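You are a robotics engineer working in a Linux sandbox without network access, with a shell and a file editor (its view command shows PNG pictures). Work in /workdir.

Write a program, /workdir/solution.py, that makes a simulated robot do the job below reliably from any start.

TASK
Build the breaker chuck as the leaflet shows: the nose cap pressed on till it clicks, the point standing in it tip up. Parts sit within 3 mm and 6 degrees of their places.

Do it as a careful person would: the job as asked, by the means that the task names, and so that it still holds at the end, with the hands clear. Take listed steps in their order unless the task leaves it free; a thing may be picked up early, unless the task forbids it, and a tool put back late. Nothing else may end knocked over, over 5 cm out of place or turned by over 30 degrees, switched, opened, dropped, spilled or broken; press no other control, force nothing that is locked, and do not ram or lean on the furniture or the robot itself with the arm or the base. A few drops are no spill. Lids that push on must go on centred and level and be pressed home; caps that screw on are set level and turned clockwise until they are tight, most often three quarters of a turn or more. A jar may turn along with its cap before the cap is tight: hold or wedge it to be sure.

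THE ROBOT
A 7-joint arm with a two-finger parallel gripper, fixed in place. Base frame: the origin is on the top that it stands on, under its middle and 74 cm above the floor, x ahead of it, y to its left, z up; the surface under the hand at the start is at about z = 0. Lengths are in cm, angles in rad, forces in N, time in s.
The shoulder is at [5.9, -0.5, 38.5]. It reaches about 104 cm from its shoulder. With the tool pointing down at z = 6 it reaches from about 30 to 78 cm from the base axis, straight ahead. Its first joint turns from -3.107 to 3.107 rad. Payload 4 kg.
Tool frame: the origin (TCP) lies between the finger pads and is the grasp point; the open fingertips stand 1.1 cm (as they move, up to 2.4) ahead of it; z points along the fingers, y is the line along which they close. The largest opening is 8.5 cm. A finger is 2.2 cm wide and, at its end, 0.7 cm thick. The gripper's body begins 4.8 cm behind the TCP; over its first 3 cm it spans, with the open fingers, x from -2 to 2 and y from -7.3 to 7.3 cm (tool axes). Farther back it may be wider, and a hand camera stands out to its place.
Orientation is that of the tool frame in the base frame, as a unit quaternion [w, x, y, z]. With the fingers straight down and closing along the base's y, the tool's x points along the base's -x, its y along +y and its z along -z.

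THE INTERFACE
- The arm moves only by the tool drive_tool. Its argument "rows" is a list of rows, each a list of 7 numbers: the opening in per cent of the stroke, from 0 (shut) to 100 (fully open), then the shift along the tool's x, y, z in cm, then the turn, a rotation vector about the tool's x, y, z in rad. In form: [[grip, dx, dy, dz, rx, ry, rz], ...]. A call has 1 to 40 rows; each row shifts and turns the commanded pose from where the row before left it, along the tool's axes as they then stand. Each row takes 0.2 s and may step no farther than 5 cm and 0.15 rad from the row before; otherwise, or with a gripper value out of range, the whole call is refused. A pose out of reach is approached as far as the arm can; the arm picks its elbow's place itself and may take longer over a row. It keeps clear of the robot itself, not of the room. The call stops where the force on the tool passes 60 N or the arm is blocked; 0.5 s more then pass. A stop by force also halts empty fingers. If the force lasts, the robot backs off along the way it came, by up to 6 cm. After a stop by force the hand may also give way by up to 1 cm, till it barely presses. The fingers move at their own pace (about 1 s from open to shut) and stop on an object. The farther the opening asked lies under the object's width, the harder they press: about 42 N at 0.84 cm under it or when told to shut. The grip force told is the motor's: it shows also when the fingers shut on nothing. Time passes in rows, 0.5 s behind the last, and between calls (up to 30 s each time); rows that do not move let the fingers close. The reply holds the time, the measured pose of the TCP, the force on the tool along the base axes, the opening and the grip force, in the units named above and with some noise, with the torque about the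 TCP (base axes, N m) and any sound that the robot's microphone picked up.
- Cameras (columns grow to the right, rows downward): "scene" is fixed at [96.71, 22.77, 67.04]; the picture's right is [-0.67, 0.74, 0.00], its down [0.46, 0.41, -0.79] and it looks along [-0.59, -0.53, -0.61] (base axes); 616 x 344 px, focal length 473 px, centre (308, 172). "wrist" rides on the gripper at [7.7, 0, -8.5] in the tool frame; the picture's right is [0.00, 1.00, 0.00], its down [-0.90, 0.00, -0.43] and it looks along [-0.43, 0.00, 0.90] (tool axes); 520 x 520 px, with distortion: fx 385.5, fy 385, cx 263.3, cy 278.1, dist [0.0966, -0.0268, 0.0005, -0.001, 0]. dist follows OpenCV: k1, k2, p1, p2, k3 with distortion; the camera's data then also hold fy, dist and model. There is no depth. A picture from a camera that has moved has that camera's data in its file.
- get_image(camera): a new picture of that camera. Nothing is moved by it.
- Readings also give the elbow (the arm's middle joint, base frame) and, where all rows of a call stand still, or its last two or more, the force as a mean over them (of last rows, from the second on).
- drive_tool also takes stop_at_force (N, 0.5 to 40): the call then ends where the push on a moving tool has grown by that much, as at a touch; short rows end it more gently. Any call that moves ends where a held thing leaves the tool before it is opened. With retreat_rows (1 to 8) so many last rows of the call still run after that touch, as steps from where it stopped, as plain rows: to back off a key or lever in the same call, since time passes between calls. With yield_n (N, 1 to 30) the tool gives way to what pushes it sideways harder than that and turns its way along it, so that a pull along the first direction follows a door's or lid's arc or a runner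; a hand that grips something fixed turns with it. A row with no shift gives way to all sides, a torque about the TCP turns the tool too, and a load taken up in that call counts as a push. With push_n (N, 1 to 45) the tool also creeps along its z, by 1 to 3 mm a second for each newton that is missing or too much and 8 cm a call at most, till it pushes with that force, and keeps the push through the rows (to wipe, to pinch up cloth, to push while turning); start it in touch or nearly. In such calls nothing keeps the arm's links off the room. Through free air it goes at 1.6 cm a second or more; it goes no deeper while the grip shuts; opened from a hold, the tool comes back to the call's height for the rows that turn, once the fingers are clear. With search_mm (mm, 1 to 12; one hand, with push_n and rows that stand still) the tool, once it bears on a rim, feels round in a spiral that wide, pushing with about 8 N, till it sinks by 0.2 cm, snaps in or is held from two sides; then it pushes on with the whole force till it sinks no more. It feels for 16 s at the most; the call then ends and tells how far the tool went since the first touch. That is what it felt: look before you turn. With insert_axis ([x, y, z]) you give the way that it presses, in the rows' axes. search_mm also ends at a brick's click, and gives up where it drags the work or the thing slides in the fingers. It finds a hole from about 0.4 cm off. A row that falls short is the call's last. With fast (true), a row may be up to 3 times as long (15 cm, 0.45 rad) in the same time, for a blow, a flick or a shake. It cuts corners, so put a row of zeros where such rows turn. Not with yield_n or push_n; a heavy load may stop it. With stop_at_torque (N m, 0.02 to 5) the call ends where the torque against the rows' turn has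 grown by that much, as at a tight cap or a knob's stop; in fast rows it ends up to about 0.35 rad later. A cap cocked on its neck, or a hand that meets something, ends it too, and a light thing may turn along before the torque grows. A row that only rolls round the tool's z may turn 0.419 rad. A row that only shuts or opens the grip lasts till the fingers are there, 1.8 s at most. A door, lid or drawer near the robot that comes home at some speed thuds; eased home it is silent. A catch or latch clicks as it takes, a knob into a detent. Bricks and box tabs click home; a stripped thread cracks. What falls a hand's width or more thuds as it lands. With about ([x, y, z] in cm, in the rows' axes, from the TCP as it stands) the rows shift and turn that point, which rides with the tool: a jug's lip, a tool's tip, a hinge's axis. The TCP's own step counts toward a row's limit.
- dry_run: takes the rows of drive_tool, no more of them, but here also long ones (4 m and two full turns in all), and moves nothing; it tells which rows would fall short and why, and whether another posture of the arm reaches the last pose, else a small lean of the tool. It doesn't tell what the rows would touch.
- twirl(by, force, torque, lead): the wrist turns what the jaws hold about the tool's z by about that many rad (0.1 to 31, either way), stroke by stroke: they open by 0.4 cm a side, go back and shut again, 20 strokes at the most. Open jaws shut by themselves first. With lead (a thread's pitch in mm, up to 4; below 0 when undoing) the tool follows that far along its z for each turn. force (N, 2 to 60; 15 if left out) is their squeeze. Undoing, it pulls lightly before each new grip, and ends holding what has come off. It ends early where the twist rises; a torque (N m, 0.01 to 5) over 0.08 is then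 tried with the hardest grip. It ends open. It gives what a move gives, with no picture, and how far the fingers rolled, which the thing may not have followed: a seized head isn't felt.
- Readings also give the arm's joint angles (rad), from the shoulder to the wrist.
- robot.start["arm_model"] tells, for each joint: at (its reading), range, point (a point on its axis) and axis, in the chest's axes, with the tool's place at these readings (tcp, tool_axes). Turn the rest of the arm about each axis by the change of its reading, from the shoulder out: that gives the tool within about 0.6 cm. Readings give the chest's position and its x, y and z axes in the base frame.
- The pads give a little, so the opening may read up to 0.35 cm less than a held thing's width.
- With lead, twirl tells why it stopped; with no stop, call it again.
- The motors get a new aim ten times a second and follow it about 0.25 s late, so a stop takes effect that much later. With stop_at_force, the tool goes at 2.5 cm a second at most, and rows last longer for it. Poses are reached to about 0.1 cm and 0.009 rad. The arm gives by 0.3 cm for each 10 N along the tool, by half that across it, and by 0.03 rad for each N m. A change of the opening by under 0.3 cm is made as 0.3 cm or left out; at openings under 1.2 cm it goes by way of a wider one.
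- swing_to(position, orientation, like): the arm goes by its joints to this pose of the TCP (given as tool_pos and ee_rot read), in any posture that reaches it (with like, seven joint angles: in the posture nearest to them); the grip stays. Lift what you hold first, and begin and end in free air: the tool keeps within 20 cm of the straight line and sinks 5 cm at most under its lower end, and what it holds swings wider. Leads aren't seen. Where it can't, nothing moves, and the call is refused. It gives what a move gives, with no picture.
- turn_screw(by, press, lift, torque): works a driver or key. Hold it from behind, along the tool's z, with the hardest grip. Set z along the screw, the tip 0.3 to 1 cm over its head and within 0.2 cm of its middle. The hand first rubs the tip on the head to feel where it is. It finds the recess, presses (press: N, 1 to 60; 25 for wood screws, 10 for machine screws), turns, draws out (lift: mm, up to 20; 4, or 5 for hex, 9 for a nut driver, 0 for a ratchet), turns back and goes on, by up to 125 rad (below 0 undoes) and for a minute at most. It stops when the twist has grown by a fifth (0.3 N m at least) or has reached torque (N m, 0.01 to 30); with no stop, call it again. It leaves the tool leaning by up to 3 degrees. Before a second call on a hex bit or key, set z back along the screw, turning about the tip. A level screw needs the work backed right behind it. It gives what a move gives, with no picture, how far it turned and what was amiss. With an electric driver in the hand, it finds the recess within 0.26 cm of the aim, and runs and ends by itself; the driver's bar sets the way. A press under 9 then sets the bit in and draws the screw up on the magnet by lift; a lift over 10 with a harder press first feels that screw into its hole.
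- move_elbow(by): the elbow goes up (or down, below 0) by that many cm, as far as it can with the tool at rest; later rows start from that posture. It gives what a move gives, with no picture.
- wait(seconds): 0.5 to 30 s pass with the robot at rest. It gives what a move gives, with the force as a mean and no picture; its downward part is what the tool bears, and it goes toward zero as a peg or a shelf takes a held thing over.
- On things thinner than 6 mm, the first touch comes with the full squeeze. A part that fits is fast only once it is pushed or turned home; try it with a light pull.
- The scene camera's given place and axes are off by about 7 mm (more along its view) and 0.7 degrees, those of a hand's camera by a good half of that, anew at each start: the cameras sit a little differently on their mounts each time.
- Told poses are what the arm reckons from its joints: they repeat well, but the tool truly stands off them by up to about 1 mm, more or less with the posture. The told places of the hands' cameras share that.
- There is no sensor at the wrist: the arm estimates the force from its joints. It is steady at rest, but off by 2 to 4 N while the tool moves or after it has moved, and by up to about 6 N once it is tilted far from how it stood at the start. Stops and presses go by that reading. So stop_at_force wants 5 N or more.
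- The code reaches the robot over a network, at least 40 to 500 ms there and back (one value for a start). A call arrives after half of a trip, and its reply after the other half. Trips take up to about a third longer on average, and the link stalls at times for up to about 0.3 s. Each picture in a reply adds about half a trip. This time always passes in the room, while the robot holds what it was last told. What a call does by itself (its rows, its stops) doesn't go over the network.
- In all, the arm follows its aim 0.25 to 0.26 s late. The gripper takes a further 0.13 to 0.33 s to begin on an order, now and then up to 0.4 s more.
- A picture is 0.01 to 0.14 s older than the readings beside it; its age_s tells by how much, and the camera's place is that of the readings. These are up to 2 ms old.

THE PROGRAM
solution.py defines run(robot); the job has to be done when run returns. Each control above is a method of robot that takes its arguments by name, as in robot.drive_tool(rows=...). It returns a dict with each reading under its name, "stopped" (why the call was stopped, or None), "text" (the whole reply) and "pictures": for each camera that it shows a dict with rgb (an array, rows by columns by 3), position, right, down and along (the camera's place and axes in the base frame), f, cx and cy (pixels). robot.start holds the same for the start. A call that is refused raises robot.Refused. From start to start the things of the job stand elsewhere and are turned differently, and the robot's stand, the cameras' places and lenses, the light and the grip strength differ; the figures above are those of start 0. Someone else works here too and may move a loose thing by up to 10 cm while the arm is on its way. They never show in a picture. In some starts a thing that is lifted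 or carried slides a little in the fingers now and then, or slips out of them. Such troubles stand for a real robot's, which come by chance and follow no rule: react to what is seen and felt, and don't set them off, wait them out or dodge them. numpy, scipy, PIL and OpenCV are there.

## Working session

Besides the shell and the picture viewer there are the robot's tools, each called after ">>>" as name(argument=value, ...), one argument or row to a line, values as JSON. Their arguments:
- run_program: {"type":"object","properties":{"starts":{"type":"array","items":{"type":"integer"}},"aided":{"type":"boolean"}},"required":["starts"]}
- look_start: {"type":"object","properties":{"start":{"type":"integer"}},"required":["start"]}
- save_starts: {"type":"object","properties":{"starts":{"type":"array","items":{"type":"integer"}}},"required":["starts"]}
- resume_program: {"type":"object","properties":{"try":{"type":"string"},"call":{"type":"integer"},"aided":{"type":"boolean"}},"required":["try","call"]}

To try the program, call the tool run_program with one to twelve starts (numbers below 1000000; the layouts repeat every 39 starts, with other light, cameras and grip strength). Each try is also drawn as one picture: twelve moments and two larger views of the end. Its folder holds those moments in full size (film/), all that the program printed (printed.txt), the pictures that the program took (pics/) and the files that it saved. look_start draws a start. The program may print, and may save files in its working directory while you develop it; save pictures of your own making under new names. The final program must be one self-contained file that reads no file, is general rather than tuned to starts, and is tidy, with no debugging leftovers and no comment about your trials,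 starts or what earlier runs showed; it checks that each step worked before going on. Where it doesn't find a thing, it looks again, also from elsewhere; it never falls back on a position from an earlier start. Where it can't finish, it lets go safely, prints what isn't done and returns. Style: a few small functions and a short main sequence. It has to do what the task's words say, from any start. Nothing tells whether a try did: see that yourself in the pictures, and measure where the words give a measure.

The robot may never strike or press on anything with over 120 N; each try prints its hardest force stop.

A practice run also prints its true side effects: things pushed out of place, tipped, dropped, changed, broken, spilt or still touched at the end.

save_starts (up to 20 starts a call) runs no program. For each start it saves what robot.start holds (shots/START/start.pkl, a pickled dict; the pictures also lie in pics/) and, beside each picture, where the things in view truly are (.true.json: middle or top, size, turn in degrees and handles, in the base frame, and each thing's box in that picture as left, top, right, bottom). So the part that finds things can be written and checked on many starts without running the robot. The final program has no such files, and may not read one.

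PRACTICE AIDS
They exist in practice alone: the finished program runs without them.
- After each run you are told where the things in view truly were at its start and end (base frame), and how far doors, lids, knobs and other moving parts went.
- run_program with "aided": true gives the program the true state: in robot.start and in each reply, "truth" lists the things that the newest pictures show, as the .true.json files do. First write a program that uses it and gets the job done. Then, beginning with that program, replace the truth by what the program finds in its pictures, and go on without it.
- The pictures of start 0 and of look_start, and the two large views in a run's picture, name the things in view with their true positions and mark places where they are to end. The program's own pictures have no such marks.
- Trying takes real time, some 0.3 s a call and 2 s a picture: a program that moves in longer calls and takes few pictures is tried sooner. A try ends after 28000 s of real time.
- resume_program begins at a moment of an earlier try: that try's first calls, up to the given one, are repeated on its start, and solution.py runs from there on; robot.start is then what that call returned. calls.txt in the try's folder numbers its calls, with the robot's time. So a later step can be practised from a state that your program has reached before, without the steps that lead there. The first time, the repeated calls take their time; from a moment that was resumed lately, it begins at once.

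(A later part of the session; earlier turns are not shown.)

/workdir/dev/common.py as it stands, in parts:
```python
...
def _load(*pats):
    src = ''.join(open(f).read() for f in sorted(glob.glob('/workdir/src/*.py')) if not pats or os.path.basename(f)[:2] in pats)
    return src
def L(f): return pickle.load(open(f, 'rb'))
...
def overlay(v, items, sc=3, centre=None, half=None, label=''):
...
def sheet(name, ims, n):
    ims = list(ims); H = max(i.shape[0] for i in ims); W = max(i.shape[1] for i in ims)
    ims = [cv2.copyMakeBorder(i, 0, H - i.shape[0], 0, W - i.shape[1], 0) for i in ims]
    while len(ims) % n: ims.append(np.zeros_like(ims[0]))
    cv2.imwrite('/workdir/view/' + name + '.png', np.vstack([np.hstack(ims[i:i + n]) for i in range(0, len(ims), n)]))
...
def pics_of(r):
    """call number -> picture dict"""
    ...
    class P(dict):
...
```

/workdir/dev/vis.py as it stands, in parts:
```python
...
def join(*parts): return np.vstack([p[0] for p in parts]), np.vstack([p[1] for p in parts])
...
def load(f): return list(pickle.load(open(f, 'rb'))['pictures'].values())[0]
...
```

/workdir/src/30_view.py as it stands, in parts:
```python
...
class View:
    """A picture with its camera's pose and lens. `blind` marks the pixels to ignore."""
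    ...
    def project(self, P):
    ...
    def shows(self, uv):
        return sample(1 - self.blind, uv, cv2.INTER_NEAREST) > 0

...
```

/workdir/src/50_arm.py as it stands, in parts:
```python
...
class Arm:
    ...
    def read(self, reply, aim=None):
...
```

```bash
cd /workdir && cat src/70_job.py; cat dev/devtail.py dev/build.py dev/common.py
```

```text
# ---------------------------------------------------------------- taking a part

ABOVE = 8.0     # height from which the hand looks at a part before it takes it


def grasp_pose(part, grip, yaw, tilt):
    """The tool's pose in the part's frame. A roller is held by the pads' inner edge, to spare room at the tube."""
    corner = 1.1 * (np.cos(tilt) + abs(np.sin(tilt)))
    pad = (grip.low + corner) * Z + (corner - 0.5) * (part in ROLLERS) * level(yaw)
    return pose(pad) @ tool_turn(yaw, tilt) @ pose([0, grip.offset, 1.1 - fingertip(grip.width)])


def load_balls(part, hold):
    """Balls that fill the held part, like those of the hand."""
    n = int(np.ceil(part.height / part.width))
    centres = apply(hold, np.outer((np.arange(n) + 0.5) * part.height / n, Z))
    return np.c_[centres, np.tile([np.hypot(part.width, part.height / n) / 2, 3], (n, 1))]


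def seats(arm, where, part):
    """The poses that the part may have in the chuck, its x axis towards the camera, and a cost for each."""
    if part not in ROLLERS:
        return [(where[SPINDLE] @ pose(part.seat * Z, a * Z), 0) for a in YAWS]
    pockets = [where[SPINDLE] @ pose(turn=a * Z) @ pose([POCKET_X, 0, part.seat]) for a in (0, np.pi)]
    pockets.sort(key=lambda T: -np.linalg.norm(T[:3, 3] - arm.model.foot))
    taken = [where[other] for other in ROLLERS if other is not part and other in where]
    return [(T, 10 * i) for i, T in enumerate(pockets) if all(apart(T, other) > 2 for other in taken)]


def best_seat(arm, where, part, hold):
    """The seat that the hand reaches best when the part has this pose in it, and its cost."""
    options, grip = seats(arm, where, part), part.grips[0]
    tools = np.array([T @ inv(hold) for T, _ in options])
    top = part.entry - part.seat
    rises = [part.drop + 0.3 * (part is BUFFER), top + 1, top + 5]
    cost = arm.model.cost(tools, rises, hand_balls(grip.width + 0.6), obstacles(where, part))
    cost += [extra for _, extra in options]
    return options[cost.argmin()][0], cost.min()


def plan_grasp(arm, where, part, grip):
    """The best tool pose for this grip and the part's pose in the hand; None if it is out of reach."""
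    plans = []
    for tilt in np.array(grip.tilts) * DEG:
        hold = inv(grasp_pose(part, grip, 0, tilt))
        tools = np.array([where[part] @ grasp_pose(part, grip, a, tilt) for a in YAWS])
        cost = arm.model.cost(tools, [0, 3, ABOVE], hand_balls(grip.width + grip.spare), obstacles(where, part))
        if part in ROLLERS:
            cost += 5 * (1 - np.abs(tools[:, :3, 1] @ where[RACK][:3, 1]))
        if np.isfinite(cost.min()) and grip is part.grips[0]:
            cost += best_seat(arm, where, part, hold)[1]
        if np.isfinite(cost.min()):
            total = cost.min() + (2 if tilt > 0 else 6) * abs(tilt - grip.tilts[0] * DEG)
            plans.append((total, tools[cost.argmin()], hold, tilt))
    if plans:
        best = min(plans, key=lambda plan: plan[0])
        note("plan", part.name, where[part][:3, 3], "cost", best[0], "tilt", best[3] / DEG, "yaw", heading(-np.cross(best[1][:3, 1], Z)) / DEG)  # DEV
        return best[1:3]


def locate(where, part, view):
    """Measures the part anew in a close picture; forgets it if it isn't there."""
    racked = [p for p in STEPS if p.in_rack and p in where and apart(where[p], where[RACK] @ pose(p.in_rack)) < 0.1]
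    if part in racked:
        where[RACK] = fit(view.without([(p, where[p]) for p in racked]), RACK, where[RACK], [1.2, 1.2, 0, 0, 0, 0.06])
        where.update({p: where[RACK] @ pose(p.in_rack) for p in racked})
        note("rack", where[RACK][:3, 3], edge_match(view, RACK, where[RACK]), "part", edge_match(view, part, where[part]), merit(view, part, where[part]))  # DEV
    else:
        clear = view.without([(other, T) for other, T in where.items() if other is not part])
        T, quality = find(clear, part, where.pop(part)[:3, 3], 13)
        note("close", part.name, quality, T[:3, 3])  # DEV
        if quality > SURE - 0.05:
            where[part] = T


def take(arm, where, part):
    """Grips the part and lifts it. Returns the grip and the part's pose in the hand."""
    for _ in range(4):
        if part not in where:
            search(arm, where, [part])
        plans = ((grip, plan_grasp(arm, where, part, grip)) for grip in part.grips)
        grip, (tool, hold) = next((p for p in plans if p[1]), (None, (None, None)))
        if grip is None:
            raise Setback(f"the {part.name} is out of reach")
        arm.grip(min(grip.width + grip.spare, STROKE))
        arm.travel(shifted(tool, ABOVE * Z), where)
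        before = where[part]
        locate(where, part, arm.look())
        if part in where and apart(where[part], before) < 0.8:
            break
    else:
        raise Setback(f"the {part.name} can't be pinned down")
    tool = shifted(tool, where[part][:3, 3] - before[:3, 3])
    arm.move(shifted(tool, (ABOVE - 1) * Z))
    reached = arm.move(shifted(tool, 1.5 * Z), 0.5, force=10) and arm.move(tool, 0.25, force=8)
    if not reached and arm.tool[2, 3] > tool[2, 3] + 0.2:
        arm.rise(ABOVE)
        raise Setback(f"the fingers met something at the {part.name}")
    arm.grip(grip.width - grip.squeeze)
    note("gripped", arm.width, arm.reply["grip_force"], "off", (inv(tool) @ arm.tool)[:3, 3])  # DEV
    with suppress(Setback): in_hand(arm, part, grip, hold, arm.look())  # DEV
    arm.rise(3, 0.6)
    arm.rise(ABOVE - 3, 2)
    del where[part]
    return grip, in_hand(arm, part, grip, hold, arm.look())


def in_hand(arm, part, grip, hold, view):
    """The part's pose in the hand as the picture shows it; rubber is flattened by the fingers."""
    flat = min(arm.width / part.width, 1) if part in (BUFFER, CAP) and not grip.offset else 1
    shape = replace(part, edges=[edge * np.tile([1, flat, 1], 2) for edge in part.edges])
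    T, y = arm.tool @ hold, arm.tool[:3, 1]
    pivot = pose(apply(arm.tool, (fingertip(grip.width) - 1.1) * Z), np.c_[np.cross(y, T[:3, 2]), y, T[:3, 2]])
    pivot = pose(pivot[:3, 3], Rotation.from_matrix(pivot[:3, :3]).as_matrix())
    roll = 0.04 if grip.offset else 0.003
    still = fit(view, shape, T, [0.12, 0.06, 0.05, roll, 0.008 + roll, 0], pivot)
    slid = fit(view, shape, T, [0.3, 0.06, 0.9, roll, 0.2, 0], pivot)
    matches = [edge_match(view, shape, P) for P in (still, slid)]
    record("hand", part=part.name, hold=hold, tool=arm.tool, mount=arm.mount, width=arm.width, still=still, slid=slid)  # DEV
    d = [inv(pivot) @ P @ inv(T) @ pivot for P in (still, slid)]  # DEV
    note("in hand", *[x for D in d for x in (D[:3, 3], turn_between(np.eye(4), D)[1] / DEG)], np.array(matches), "w", arm.width, arm.reply["grip_force"], truth(arm, part), "SLID" * int(matches[1] > matches[0] + 0.2))  # DEV
    if max(matches) < 0.2 or arm.width < grip.width - max(0.3, (grip.squeeze < 1) * 2):
        raise Setback(f"the {part.name} isn't in the hand")
    return inv(arm.tool) @ (slid if matches[1] > matches[0] + 0.2 else still)


def set_down(arm, where, part, grip, hold):
    """Stands the held part on a free and handy spot of the bench."""
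    spots = [arm.model.foot + r * level(a * DEG) for r in (45, 52, 59, 66) for a in range(-90, 91, 6)]
    room = np.min([shape.distance(apply(inv(T), np.array(spots) + Z)) for shape, T in obstacles(where, part)], 0)
    far = np.linalg.norm(np.array(spots) - where[SPINDLE][:3, 3], axis=1)
    order = np.argsort(far + 5 * np.maximum(12 - room, 0))[:6]
    places = np.array([pose(spots[i], a * Z) for i in order for a in YAWS])
    cost = arm.model.cost(places @ inv(hold), [0.2, 3, ABOVE], hand_balls(grip.width + grip.spare), obstacles(where))
    place = places[(cost + np.arange(len(cost)) // len(YAWS) * 0.2).argmin()]
    note("set down", place[:3, 3], cost.min())  # DEV
    arm.travel(shifted(place @ inv(hold), 6 * Z), where, load_balls(part, hold))
    hold = in_hand(arm, part, grip, hold, arm.look())
    arm.move(shifted(place @ inv(hold), Z), 1.0)
    arm.move(shifted(place @ inv(hold), -0.05 * Z), 0.15, force=6)
    arm.grip(grip.width + grip.spare)
    arm.rise(ABOVE + part.height - grip.low, 2)
    where[part] = place


# ---------------------------------------------------------------- putting it in

def refit_spindle(view, where, hidden):
    """The spindle's pose as the arm reckons in its present posture."""
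    clear = view.without(hidden + [(t, T) for t, T in where.items() if t in STEPS], rim=3)
    T = fit(clear, SPINDLE, where[SPINDLE], [0.1, 0.1, 0.05, 0.002, 0.002, 0.002])
    record("spindle", T=T, S=where[SPINDLE])  # DEV
    note("spindle", T[:3, 3] - where[SPINDLE][:3, 3], edge_match(clear, SPINDLE, T))  # DEV
    return T


def line_up(arm, where, part, hold, seat):
    """Brings the held part just over its rim. Returns its pose in the hand and the tool's pose at the seat."""
    over = (part.entry - part.seat + 0.6) * Z
    for _ in range(3):
        arm.move(shifted(seat @ inv(hold), over), 1.0, force=10)
        view = arm.look()
        hold = in_hand(arm, part, part.grips[0], hold, view)
        spindle = refit_spindle(view, where, [(part, arm.tool @ hold)])
        place = apply(spindle @ inv(where[SPINDLE]), seat[:3, 3] + over) - over
        tool = pose(place, seat[:3, :3]) @ inv(hold)
        note("line up", (tool @ hold)[:3, 3] + over - (arm.tool @ hold)[:3, 3], "aim off", arm.tool[:3, 3] - arm.aim[:3, 3], turn_between(arm.aim, arm.tool) / DEG)  # DEV
        if apart(shifted(tool, over), arm.aim) < 0.35:
            break
    arm.move(shifted(tool, over), 0.2)
    return hold, tool


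def push_home(arm, tool):
    """Goes down to the tool pose unless something bears. Returns how far above it the tool stands."""
    for force in (7, 10):
        through = arm.move(shifted(tool, -0.1 * Z), 0.2, force=force)
        note("push", arm.tool[:3, 3] - tool[:3, 3], arm.force, arm.width, through)  # DEV
        if through or arm.tool[2, 3] - tool[2, 3] < 0.15:
            break
    return arm.tool[2, 3] - tool[2, 3]


def put_in(arm, where, part, hold):
    grip = part.grips[0]
    seat, cost = best_seat(arm, where, part, hold)
    if not np.isfinite(cost):
        raise Setback(f"the {part.name}'s place is out of reach")
    over = (part.entry - part.seat + 0.6) * Z
    aside, height = (seat[:3, 0], 9.5) if part in ROLLERS else (0 * X, 3.5)
    arm.travel(shifted(seat @ inv(hold), over + aside + height * Z), where, load_balls(part, hold))
    hold = in_hand(arm, part, grip, hold, arm.look())
    if part in ROLLERS:
        arm.move(shifted(seat @ inv(hold), over + aside + Z), force=12)
    for _ in range(3):
        hold, tool = line_up(arm, where, part, hold, seat)
        if push_home(arm, shifted(tool, part.drop * Z)) < 0.3:
            break
    else:
        raise Setback(f"the {part.name} doesn't go in")
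    arm.look(); note("at release", truth(arm, part))  # DEV
    arm.grip(grip.width + 0.75 * grip.spare)
    where[part] = seat
    arm.move(shifted(arm.aim, 2 * Z + 0.7 * aside), 0.7)
    arm.rise(max(TUBE_TOP + 1, part.seat + part.height) + 3 - arm.aim[2, 3] + fingertip(arm.width))


def press(arm, where, part, opening, force):
    """Presses on the part's top with the fingertips. Returns the height of its foot under that push."""
    top = where[SPINDLE][:3, 3] + (part.seat + part.height + fingertip(opening)) * Z
    tools = np.array([pose(top) @ tool_turn(a, 0) for a in YAWS])
    cost = arm.model.cost(tools, [0, 6], hand_balls(opening), obstacles(where, SPINDLE, *STEPS))
    tool = tools[(cost + [np.linalg.norm(turn_between(arm.aim, T)) for T in tools]).argmin()]
    arm.grip(opening)
    clear = TUBE_TOP + 0.5 - part.seat
    arm.travel(shifted(tool, (clear + 2) * Z), where)
    arm.move(shifted(tool, clear * Z))
    arm.move(shifted(tool, -1.0 * Z), 0.12, force=force)
    foot = part.seat + arm.tool[2, 3] - tool[2, 3]
    note("press", foot, arm.force, arm.width, arm.sounds, truth(arm, part))  # DEV
    arm.move(shifted(tool, (clear + 3) * Z), 1.0)
    return foot


def check(arm, where, part):
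    view = arm.look()
    T = fit(view, part, where[part], [0.1, 0.1, 0.15, 0.01, 0.01, 0])
    record("check", part=part.name, where={k.name: v for k, v in where.items()}, tool=arm.tool, mount=arm.mount, width=arm.width)  # DEV
    note("check", part.name, T[:3, 3] - where[part][:3, 3], lean(T) / DEG, edge_match(view, part, T), merit(view, part, T), truth(arm, part), level=0)  # DEV


def run(robot):
    arm, where = Arm(robot), {}
    survey(arm, where)
    for part in STEPS:
        for _ in range(4):
            state(arm, where, part.name)  # DEV
            try:
                grip, hold = take(arm, where, part)
                if grip is not part.grips[0]:
                    set_down(arm, where, part, grip, hold)
                    continue
                put_in(arm, where, part, hold)
                break
            except Setback as why:
                note("SETBACK", why, truth(arm, part), level=-1)  # DEV
                state(arm, where, "setback " + part.name)  # DEV
                if arm.reply["grip_force"] > 12 and arm.width > part.grips[0].width - 0.3:
                    return
                if "hand" in str(why) or "met" in str(why):
                    where.pop(part, None)
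                else:
                    return
        else:
            return
        if part is CAP:
            check(arm, where, part)
            press(arm, where, part, 2.0, 22)
        check(arm, where, part)


np.set_printoptions(precision=2, suppress=True, linewidth=250)
_N = [0]; _LOG = []; ECHO = False
def note(*a, level=0):
    s = ' '.join(str(round(float(x), 2) if isinstance(x, (float, np.floating)) else np.array(x) if isinstance(x, list) and x and isinstance(x[0], (float, np.floating)) else x) for x in a)
    if level <= 1: _LOG.append(f'[{_N[0]}] {s}')
    if level < 0 or ECHO and level < 1: print(f'[{_N[0]}] {s}', flush=True)
_T = [[]]; _R = []
def record(kind, **kw): _R.append(dict(kind=kind, n=_N[0], truth=_T[0], **kw))
def state(arm, where, label):
    record('state', label=label, where={k.name: v.copy() for k, v in where.items()}, mount=arm.mount, opening=arm.opening, aim=arm.aim, tool=arm.tool, width=arm.width, reply={k: v for k, v in arm.reply.items() if k not in ('pictures', 'truth')})
def truth(arm, part):
    key = {'point': 'breaker point'}.get(part.name, ' '.join(part.name.split()[-2:]))
    ts = [t for t in _T[0] if key in t['name']]
    if not ts: return ''
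    t = min(ts, key=lambda t: np.linalg.norm(np.array(t['centre']) - arm.tool[:3, 3]))
    return f"TRUE {t['centre']} tilt {t['tilt']} in tool {apply(inv(arm.tool), t['centre'])}"
class _Spy:
    def __init__(s, r): s.r = r; s.start = r.start; s.Refused = r.Refused
    def __getattr__(s, k):
        def f(**kw):
            o = getattr(s.r, k)(**kw); _N[0] += 1
            if 'truth' in o: _T[0] = o['truth']
            if o.get('heard'): note('HEARD', o['heard'])
            if o.get('stopped'): note('STOP', o['stopped'][:110], level=1)
            return o
        return f
def resumed(robot):
    import pickle
    start, st = pickle.loads(RESUME)
    _N[0] = st['n']; robot.start = start
    arm = Arm(robot); arm.mount, arm.opening = st['mount'], st.get('opening', st['width'])
    arm.read(st['reply'], st['aim']) if 'reply' in st else arm.read(robot.wait(seconds=.5))
    things = {t.name: t for t in [SPINDLE, RACK, LEAFLET, *STEPS]}
    return arm, {things[k]: v for k, v in st['where'].items()}, st
#EXPERIMENT
_run = run
def run(robot):
    import traceback, time, pickle
    t = time.process_time()
    try: _run(_Spy(robot))
    except Exception: note(traceback.format_exc(), level=-1)
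    pickle.dump(_R, open('records.pkl', 'wb')); open('log.txt', 'w').write('\n'.join(_LOG) + '\n')
    print('calls', _N[0], 'cpu', round(time.process_time() - t))
"""build.py [final] | build.py EXPERIMENT.py RUN_DIR CALL"""
import glob, sys, pickle, re
src = ''.join(open(f).read() for f in sorted(glob.glob('/workdir/src/*.py')))
if 'final' in sys.argv: src = ''.join(l for l in src.splitlines(True) if '# DEV' not in l)
else:
    tail = open('/workdir/dev/devtail.py').read()
    if len(sys.argv) > 1:
        exp = open(sys.argv[1]).read()
        if len(sys.argv) > 2:
            d, n = sys.argv[2], int(sys.argv[3]); s = int(re.search(r'start(\d+)', d).group(1))
            start = {k: v for k, v in pickle.load(open(f'/workdir/shots/{s}/start.pkl', 'rb')).items() if k != 'pictures'}
            st = [r for r in pickle.load(open(d + '/records.pkl', 'rb')) if r['n'] == n and 'where' in r][0]
            exp = f'RESUME = {pickle.dumps((start, st))!r}\n' + exp
        tail = tail.replace('#EXPERIMENT', exp)
    src += tail
open('/workdir/solution.py', 'w').write(src); compile(src, 'solution.py', 'exec'); print(len(src.splitlines()), 'lines')
import pickle, json, glob, sys, time, os
def _load(*pats):
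    src = ''.join(open(f).read() for f in sorted(glob.glob('/workdir/src/*.py')) if not pats or os.path.basename(f)[:2] in pats)
    return src
def L(f): return pickle.load(open(f, 'rb'))
def pic(f): return list(L(f)['pictures'].values())[0]
import numpy as np, cv2
def overlay(v, items, sc=3, centre=None, half=None, label=''):
    im = cv2.resize((255 * (v.rgb[:, :, ::-1] / 255) ** .8).astype(np.uint8), None, fx=sc, fy=sc, interpolation=cv2.INTER_CUBIC)
    im[cv2.resize(v.blind, None, fx=sc, fy=sc, interpolation=cv2.INTER_NEAREST) > 0, 2] += 40
    for P in items:
        for u in (v.project(P[:, :3]) + .5) * sc - .5:
            if np.abs(u).max() < 1e4: cv2.circle(im, (int(round(u[0])), int(round(u[1]))), 1, (0, 255, 0), -1)
    if centre is not None:
        h = half; u = (v.project(np.asarray(centre, float)) * sc).astype(int); u = np.clip(u, h, np.array(im.shape[1::-1]) - h)
        im = im[u[1] - h:u[1] + h, u[0] - h:u[0] + h].copy()
    cv2.putText(im, label, (4, 14), 0, .45, (0, 255, 255), 1)
    return im
def sheet(name, ims, n):
    ims = list(ims); H = max(i.shape[0] for i in ims); W = max(i.shape[1] for i in ims)
    ims = [cv2.copyMakeBorder(i, 0, H - i.shape[0], 0, W - i.shape[1], 0) for i in ims]
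    while len(ims) % n: ims.append(np.zeros_like(ims[0]))
    cv2.imwrite('/workdir/view/' + name + '.png', np.vstack([np.hstack(ims[i:i + n]) for i in range(0, len(ims), n)]))
def run_dir(r):
    return r if os.path.isdir(str(r)) else sorted(glob.glob(f'/workdir/runs/{int(r):03d}_*'))[0]
def pics_of(r):
    """call number -> picture dict"""
    d = run_dir(r); calls = [int(l.split()[0]) for l in open(d + '/calls.txt') if 'get_image' in l]
    fs = [f for f in sorted(glob.glob(d + '/pics/*.png'), key=lambda f: int(os.path.basename(f).split('_')[0])) if not os.path.basename(f).startswith('000')]
    if len(fs) != len(calls): print('mismatch', len(fs), len(calls))
    class P(dict):
        def __missing__(s, n):
            f = fs[calls.index(n)]; j = json.load(open(f[:-3] + 'json')); j['rgb'] = cv2.imread(f)[:, :, ::-1].copy(); j['file'] = f
            return j
    p = P(); p.calls = calls
    return p
```

```bash
cd /workdir && python dev/build.py && cat dev/x2.py && ls runs | tail -30 && python - <<'E'
import pickle,glob
for d in sorted(glob.glob('runs/013_*')):
    R=pickle.load(open(d+'/records.pkl','rb'))
    print(d)
    for r in R:
        if r['kind']=='fallen':
            key={'point':'breaker point'}.get(r['part'],' '.join(r['part'].split()[-2:]))
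            print('  ',r['n'],r['part'],[ (t['centre'],t['tilt'],t['yaw']) for t in r['truth'] if key in t['name']])
E
```

```text
1135 lines
def run(robot):
    arm, where = Arm(robot), {}
    survey(arm, where); state(arm, where, 'surveyed')
    rng = np.random.default_rng(int(abs(robot.start['tool_pos'][0]) * 1000 + robot.start['pictures']['wrist']['rgb'].mean() * 100))
    spots = []
    for part in [*ROLLERS, POINT, RING, SLEEVE, CAP, SPRING]:
        try:
            flip = part in (RING, SLEEVE, CAP, SPRING)
            if flip: part.grips = [replace(part.grips[0], tilts=(60, 52))]
            grip, hold = take(arm, where, part)
            S = np.array([arm.model.foot + r * level(a * DEG) for r in (42, 48, 54, 60, 66) for a in range(-90, 91, 5)])
            room = np.min([shape.distance(apply(inv(T), S + Z)) for shape, T in obstacles(where, part)] + [np.linalg.norm(S - s, axis=1) - 4 for s in spots], 0)
            far = np.linalg.norm(S - where[SPINDLE][:3, 3], axis=1)
            p = S[np.argmin(far + 8 * np.maximum(9 - room, 0) + 6 * rng.random(len(S)))]; spots.append(p)
            ang = (100 if part is SPRING else 150) * DEG if flip else 30 * DEG
            places = np.array([pose(p + h * Z, a * Z) @ pose(turn=ang * Y) for a in YAWS for h in (5, 8, 11)])
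            cost = arm.model.cost(places @ inv(hold), [0, 4], hand_balls(grip.width + 2), obstacles(where)) + places[:, 2, 3]
            if not np.isfinite(cost.min()):
                places = np.array([pose(p + h * Z, a * Z) @ pose(turn=125 * DEG * Y) for a in YAWS for h in (5, 8, 11)])
                cost = arm.model.cost(places @ inv(hold), [0, 4], hand_balls(grip.width + 2), obstacles(where)) + places[:, 2, 3]
            arm.travel(places[cost.argmin()] @ inv(hold), where, load_balls(part, hold))
            arm.grip(8.5); arm.rise(6)
            for d, yaw, tilt in ((32, None, 25), (17, None, 30), (17, 2, 10)):
                view = look_at(arm, where, p, d, yaw, tilt * DEG)
                record('fallen', part=part.name, where={k.name: v for k, v in where.items()}, tool=arm.tool, mount=arm.mount, width=arm.width)
            note(part.name, truth(arm, part), level=-1)
        except Setback as why:
            note('SETBACK', why, level=-1); arm.grip(8.5); arm.rise(6)
    for p in spots[:4]:
        with suppress(Setback):
            look_at(arm, where, p, 45); record('fallen', part='all', where={k.name: v for k, v in where.items()}, tool=arm.tool, mount=arm.mount, width=arm.width)
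002_start1
004_start0
005_start0
006_start0
007_start0
008_start0
009_start0
010_start0
010_start1
010_start2
010_start3
010_start4
010_start5
011_start2
012_start0
012_start1
012_start16
012_start20
012_start3
012_start4
012_start5
012_start6
012_start7
012_start8
013_start0
013_start1
013_start12
013_start20
013_start6
runs/013_start0
   36 first locking roller [([69.7, -20.6, 3.4], 0, -171.0), ([52.8, -3.9, 0.6], 90, -126.0)]
   38 first locking roller [([69.7, -20.6, 3.4], 0, -171.0), ([56.8, -0.5, 0.6], 90, -151.0)]
   41 first locking roller [([69.7, -20.6, 3.4], 0, -171.0), ([56.8, -0.5, 0.6], 90, -151.0)]
   63 second locking roller [([65.3, -7.3, 0.6], 90, 4.0), ([56.8, -0.5, 0.6], 90, -151.0)]
   65 second locking roller [([65.3, -7.3, 0.6], 90, 4.0), ([56.8, -0.5, 0.6], 90, -151.0)]
   68 second locking roller [([65.3, -7.3, 0.6], 90, 4.0), ([56.8, -0.5, 0.6], 90, -151.0)]
   86 point [([57.2, 9.8, 0.9], 90, -76.0)]
   88 point [([57.2, 9.8, 0.9], 90, -76.0)]
   91 point [([57.2, 9.8, 0.9], 90, -76.0)]
   130 grip sleeve [([65.9, 0.6, 2.0], 180, -165.0)]
   132 grip sleeve [([65.9, 0.6, 2.0], 180, -165.0)]
   135 grip sleeve [([74.3, 4.2, 2.0], 180, -133.0)]
   159 nose cap [([52.5, -32.1, 2.0], 53, 98.0)]
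   161 nose cap [([52.5, -32.1, 2.0], 53, 98.0)]
   164 nose cap [([52.5, -32.1, 2.0], 53, 98.0)]
   188 coil spring [([18.4, -27.6, -72.8], 180, 57.0)]
   190 coil spring [([18.4, -27.6, -72.8], 180, 57.0)]
   193 coil spring [([18.4, -27.6, -72.8], 180, 57.0)]
   196 all []
   198 all []
   200 all []
   202 all []
runs/013_start1
   49 second locking roller [([49.1, 4.6, 0.6], 90, 24.0), ([58.4, 16.7, 0.6], 90, -157.0)]
   51 second locking roller [([49.1, 4.6, 0.6], 90, 24.0), ([58.4, 16.7, 0.6], 90, -157.0)]
   54 second locking roller [([49.1, 4.6, 0.6], 90, 24.0), ([58.4, 16.7, 0.6], 90, -157.0)]
   73 point [([63.8, 35.3, 0.9], 90, 46.0)]
   75 point [([63.8, 35.3, 0.9], 90, 46.0)]
   77 point [([63.8, 35.3, 0.9], 90, 46.0)]
   99 locking ring [([35.3, 41.3, 1.1], 180, 16.0)]
   101 locking ring [([35.3, 41.3, 1.1], 180, 16.0)]
   103 locking ring [([35.3, 41.3, 1.1], 180, 16.0)]
   122 grip sleeve [([58.2, 25.7, 2.0], 180, -82.0)]
   124 grip sleeve [([58.2, 25.7, 2.0], 180, -82.0)]
   127 grip sleeve [([58.2, 25.7, 2.0], 180, -82.0)]
   149 nose cap [([45.0, -1.1, 1.9], 90, 0.0)]
   151 nose cap [([45.0, -1.1, 1.9], 90, 0.0)]
   154 nose cap [([45.0, -1.1, 1.9], 90, 0.0)]
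   174 coil spring [([72.3, 11.0, 1.8], 90, 3.0)]
   176 coil spring [([72.3, 11.0, 1.8], 90, 3.0)]
   179 coil spring [([72.3, 11.0, 1.8], 90, 3.0)]
   182 all []
   184 all []
   186 all []
   188 all []
runs/013_start12
   34 first locking roller [([30.3, 25.6, 3.4], 0, 9.0), ([46.4, 8.2, 0.6], 90, 55.0)]
   36 first locking roller [([46.4, 8.2, 0.6], 90, 55.0)]
   39 first locking roller [([46.4, 8.2, 0.6], 90, 55.0)]
   57 second locking roller [([61.3, 1.8, 0.6], 90, -143.0), ([46.4, 8.2, 0.6], 90, 55.0)]
   59 second locking roller [([61.3, 1.8, 0.6], 90, -143.0), ([46.4, 8.2, 0.6], 90, 55.0)]
   62 second locking roller [([61.3, 1.8, 0.6], 90, -143.0), ([46.4, 8.2, 0.6], 90, 55.0)]
   79 point [([57.1, -9.9, 0.9], 90, -105.0)]
   81 point [([57.1, -9.9, 0.9], 90, -105.0)]
   84 point [([57.1, -9.9, 0.9], 90, -105.0)]
   104 locking ring [([70.5, -5.0, 1.1], 180, -144.0)]
   106 locking ring [([70.5, -5.0, 1.1], 180, -144.0)]
   109 locking ring [([70.5, -5.0, 1.1], 180, -144.0)]
   133 grip sleeve [([69.6, 12.7, 2.0], 180, -110.0)]
   135 grip sleeve [([69.6, 12.7, 2.0], 180, -110.0)]
   138 grip sleeve [([75.0, 19.1, 2.0], 180, -54.0)]
   156 nose cap [([63.9, 30.4, 0.9], 180, 46.0)]
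   158 nose cap [([63.9, 30.4, 0.9], 180, 46.0)]
   161 nose cap [([63.9, 30.4, 0.9], 180, 46.0)]
   183 coil spring [([24.7, 35.9, 1.2], 0, 60.0)]
   185 coil spring [([24.7, 35.9, 1.2], 0, 60.0)]
   188 coil spring [([24.7, 35.9, 1.2], 0, 60.0)]
   190 all []
   192 all []
   194 all []
   196 all []
runs/013_start20
   46 second locking roller [([67.5, 8.8, 0.6], 90, -106.0), ([54.7, 7.7, 0.6], 90, -133.0)]
   48 second locking roller [([67.5, 8.8, 0.6], 90, -106.0), ([54.7, 7.7, 0.6], 90, -133.0)]
   51 second locking roller [([67.5, 8.8, 0.6], 90, -106.0), ([54.7, 7.7, 0.6], 90, -133.0)]
   69 point [([71.8, -10.2, 0.9], 90, -1.0)]
   71 point [([71.8, -10.2, 0.9], 90, -1.0)]
   74 point [([71.8, -10.2, 0.9], 90, -1.0)]
   94 locking ring [([58.6, -9.3, 1.1], 180, 88.0)]
   96 locking ring [([58.6, -9.3, 1.1], 180, 88.0)]
   99 locking ring [([58.6, -9.3, 1.1], 180, 88.0)]
   121 grip sleeve [([56.4, 39.1, 2.0], 180, -125.0)]
   123 grip sleeve [([56.4, 39.1, 2.0], 180, -125.0)]
   125 grip sleeve [([59.2, 37.8, 2.0], 180, 170.0)]
   147 nose cap [([36.5, 40.7, 0.9], 0, 168.0)]
   149 nose cap [([36.5, 40.7, 0.9], 0, 168.0)]
   151 nose cap [([36.5, 40.7, 0.9], 0, 168.0)]
   169 all []
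   171 all []
   173 all []
   175 all []
runs/013_start6
   50 second locking roller [([49.2, 6.8, 0.6], 90, -21.0), ([61.5, -10.7, 0.6], 90, -142.0)]
   52 second locking roller [([49.2, 6.8, 0.6], 90, -21.0), ([61.5, -10.7, 0.6], 90, -142.0)]
   55 second locking roller [([49.2, 6.8, 0.6], 90, -21.0), ([61.5, -10.7, 0.6], 90, -142.0)]
   73 point [([51.0, -31.1, 0.9], 90, -59.0)]
   75 point [([51.0, -31.1, 0.9], 90, -59.0)]
   79 point [([51.0, -31.1, 0.9], 90, -59.0)]
   126 nose cap [([67.7, -6.7, 0.9], 0, -102.0)]
   128 nose cap [([67.7, -6.7, 0.9], 0, -102.0)]
   131 nose cap [([67.7, -6.7, 0.9], 0, -102.0)]
   153 coil spring [([45.5, -8.6, 1.2], 0, -56.0)]
   155 coil spring [([45.5, -8.6, 1.2], 0, -56.0)]
   158 coil spring [([45.5, -8.6, 1.2], 0, -56.0)]
   161 all []
   163 all []
   165 all []
   167 all []
```

```bash
cd /workdir && cat > dev/f1.py <<'E'
from common import *
exec(_load()); exec(open('dev/devtail.py').read().split('#EXPERIMENT')[0])
ims=[]
for d in ['runs/013_start0','runs/013_start1','runs/013_start12','runs/013_start20']:
    R=[r for r in L(d+'/records.pkl') if r['kind']=='fallen']; P=pics_of(d)
    for r in R:
        if r['part'] in ('second locking roller','point'):
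            v=View(P[r['n']]); v.camera=r['tool']@r['mount']
            key={'point':'breaker point'}.get(r['part'],'locking roller')
            ts=[t for t in r['truth'] if key in t['name'] and t['tilt']>40]
            ims.append(overlay(v,[],sc=1,label=f"{d[-7:]} {r['n']}")[::1,::1])
ims=[cv2.resize(i,(340,340),interpolation=cv2.INTER_AREA) for i in ims]
sheet('a',ims[:24],6)
E
python dev/f1.py
```

```text
Traceback (most recent call last):
  File "/workdir/dev/f1.py", line 2, in <module>
    exec(_load()); exec(open('dev/devtail.py').read().split('#EXPERIMENT')[0])
         ^^^^^
NameError: name '_load' is not defined. Did you mean: 'float'?
```

View /workdir/view/a.png

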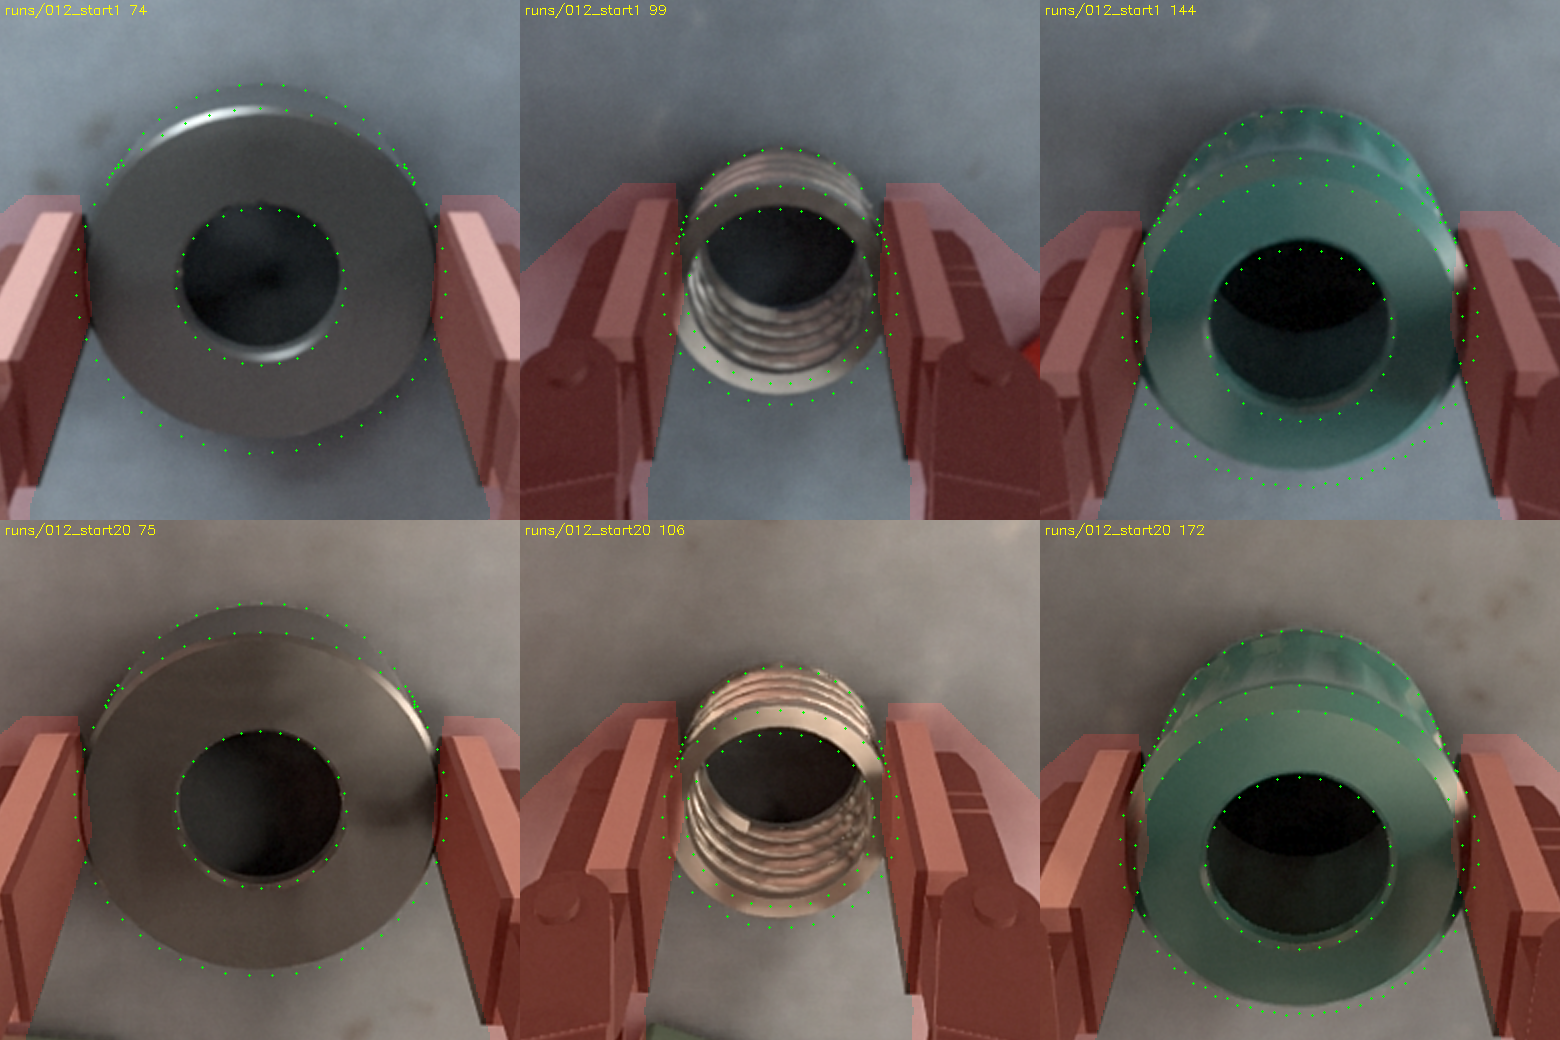

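```bash
cd /workdir && sed -i 's/^from common import \*/from common import *\nfrom common import _load/' dev/f1.py && python dev/f1.py
```

```text
(no output)
```

View /workdir/view/a.png

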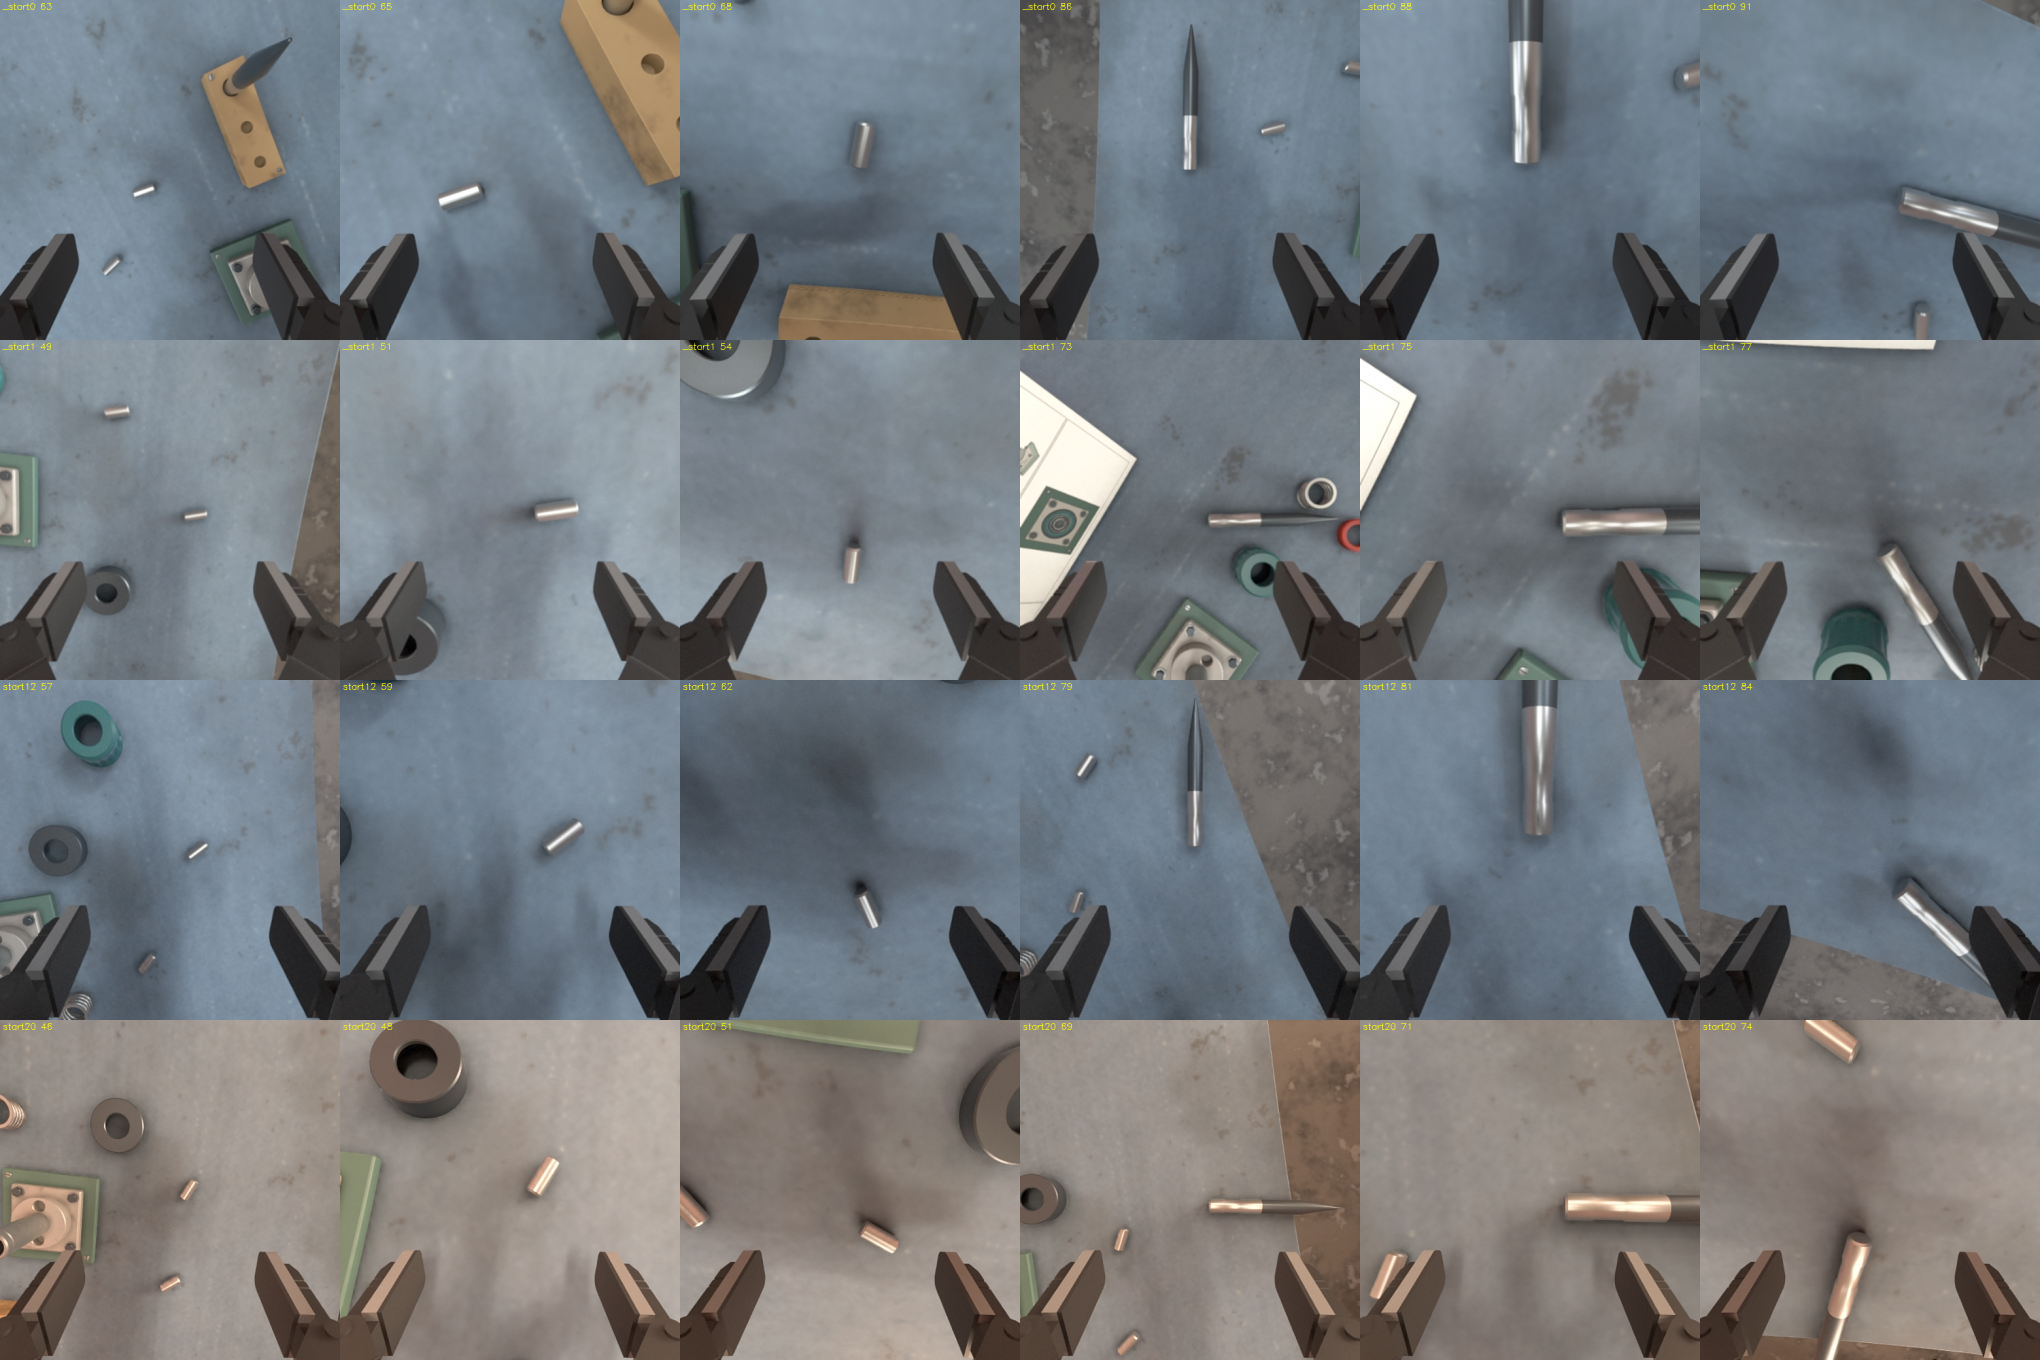

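```bash
cd /workdir && cat > dev/f2.py <<'E'
from common import *
from common import _load
exec(_load()); exec(open('dev/devtail.py').read().split('#EXPERIMENT')[0])
ims=[]
for d in ['runs/013_start0','runs/013_start1','runs/013_start12','runs/013_start20']:
    R=[r for r in L(d+'/records.pkl') if r['kind']=='fallen']; P=pics_of(d)
    for i,r in enumerate(R):
        if r['part'] in ('locking ring','grip sleeve','nose cap','coil spring') and (R[i-1]['part']==r['part']) and i+1<len(R) and R[i+1]['part']==r['part']:
            v=View(P[r['n']]); v.camera=r['tool']@r['mount']
            ts=[t for t in r['truth'] if r['part'] in t['name'] and t['centre'][2]>0]
            if ts and v.shows(v.project(np.array([ts[0]['centre']])))[0]: ims.append(overlay(v,[],sc=2,centre=ts[0]['centre'],half=170,label=f"{d[-7:]} {r['n']} {ts[0]['tilt']}"))
sheet('a',ims[:15],5)
E
python dev/f2.py; ls start0/pics; ls view | head -30
```

```text
000_scene.json
000_scene.png
000_wrist.json
000_wrist.png
a.png
b.png
plate.png
scene_0.png
scene_12.png
scene_24.png
scene_36.png
scenes_a.png
wrist_0.png
wrist_12.png
wrist_24.png
wrist_36.png
```

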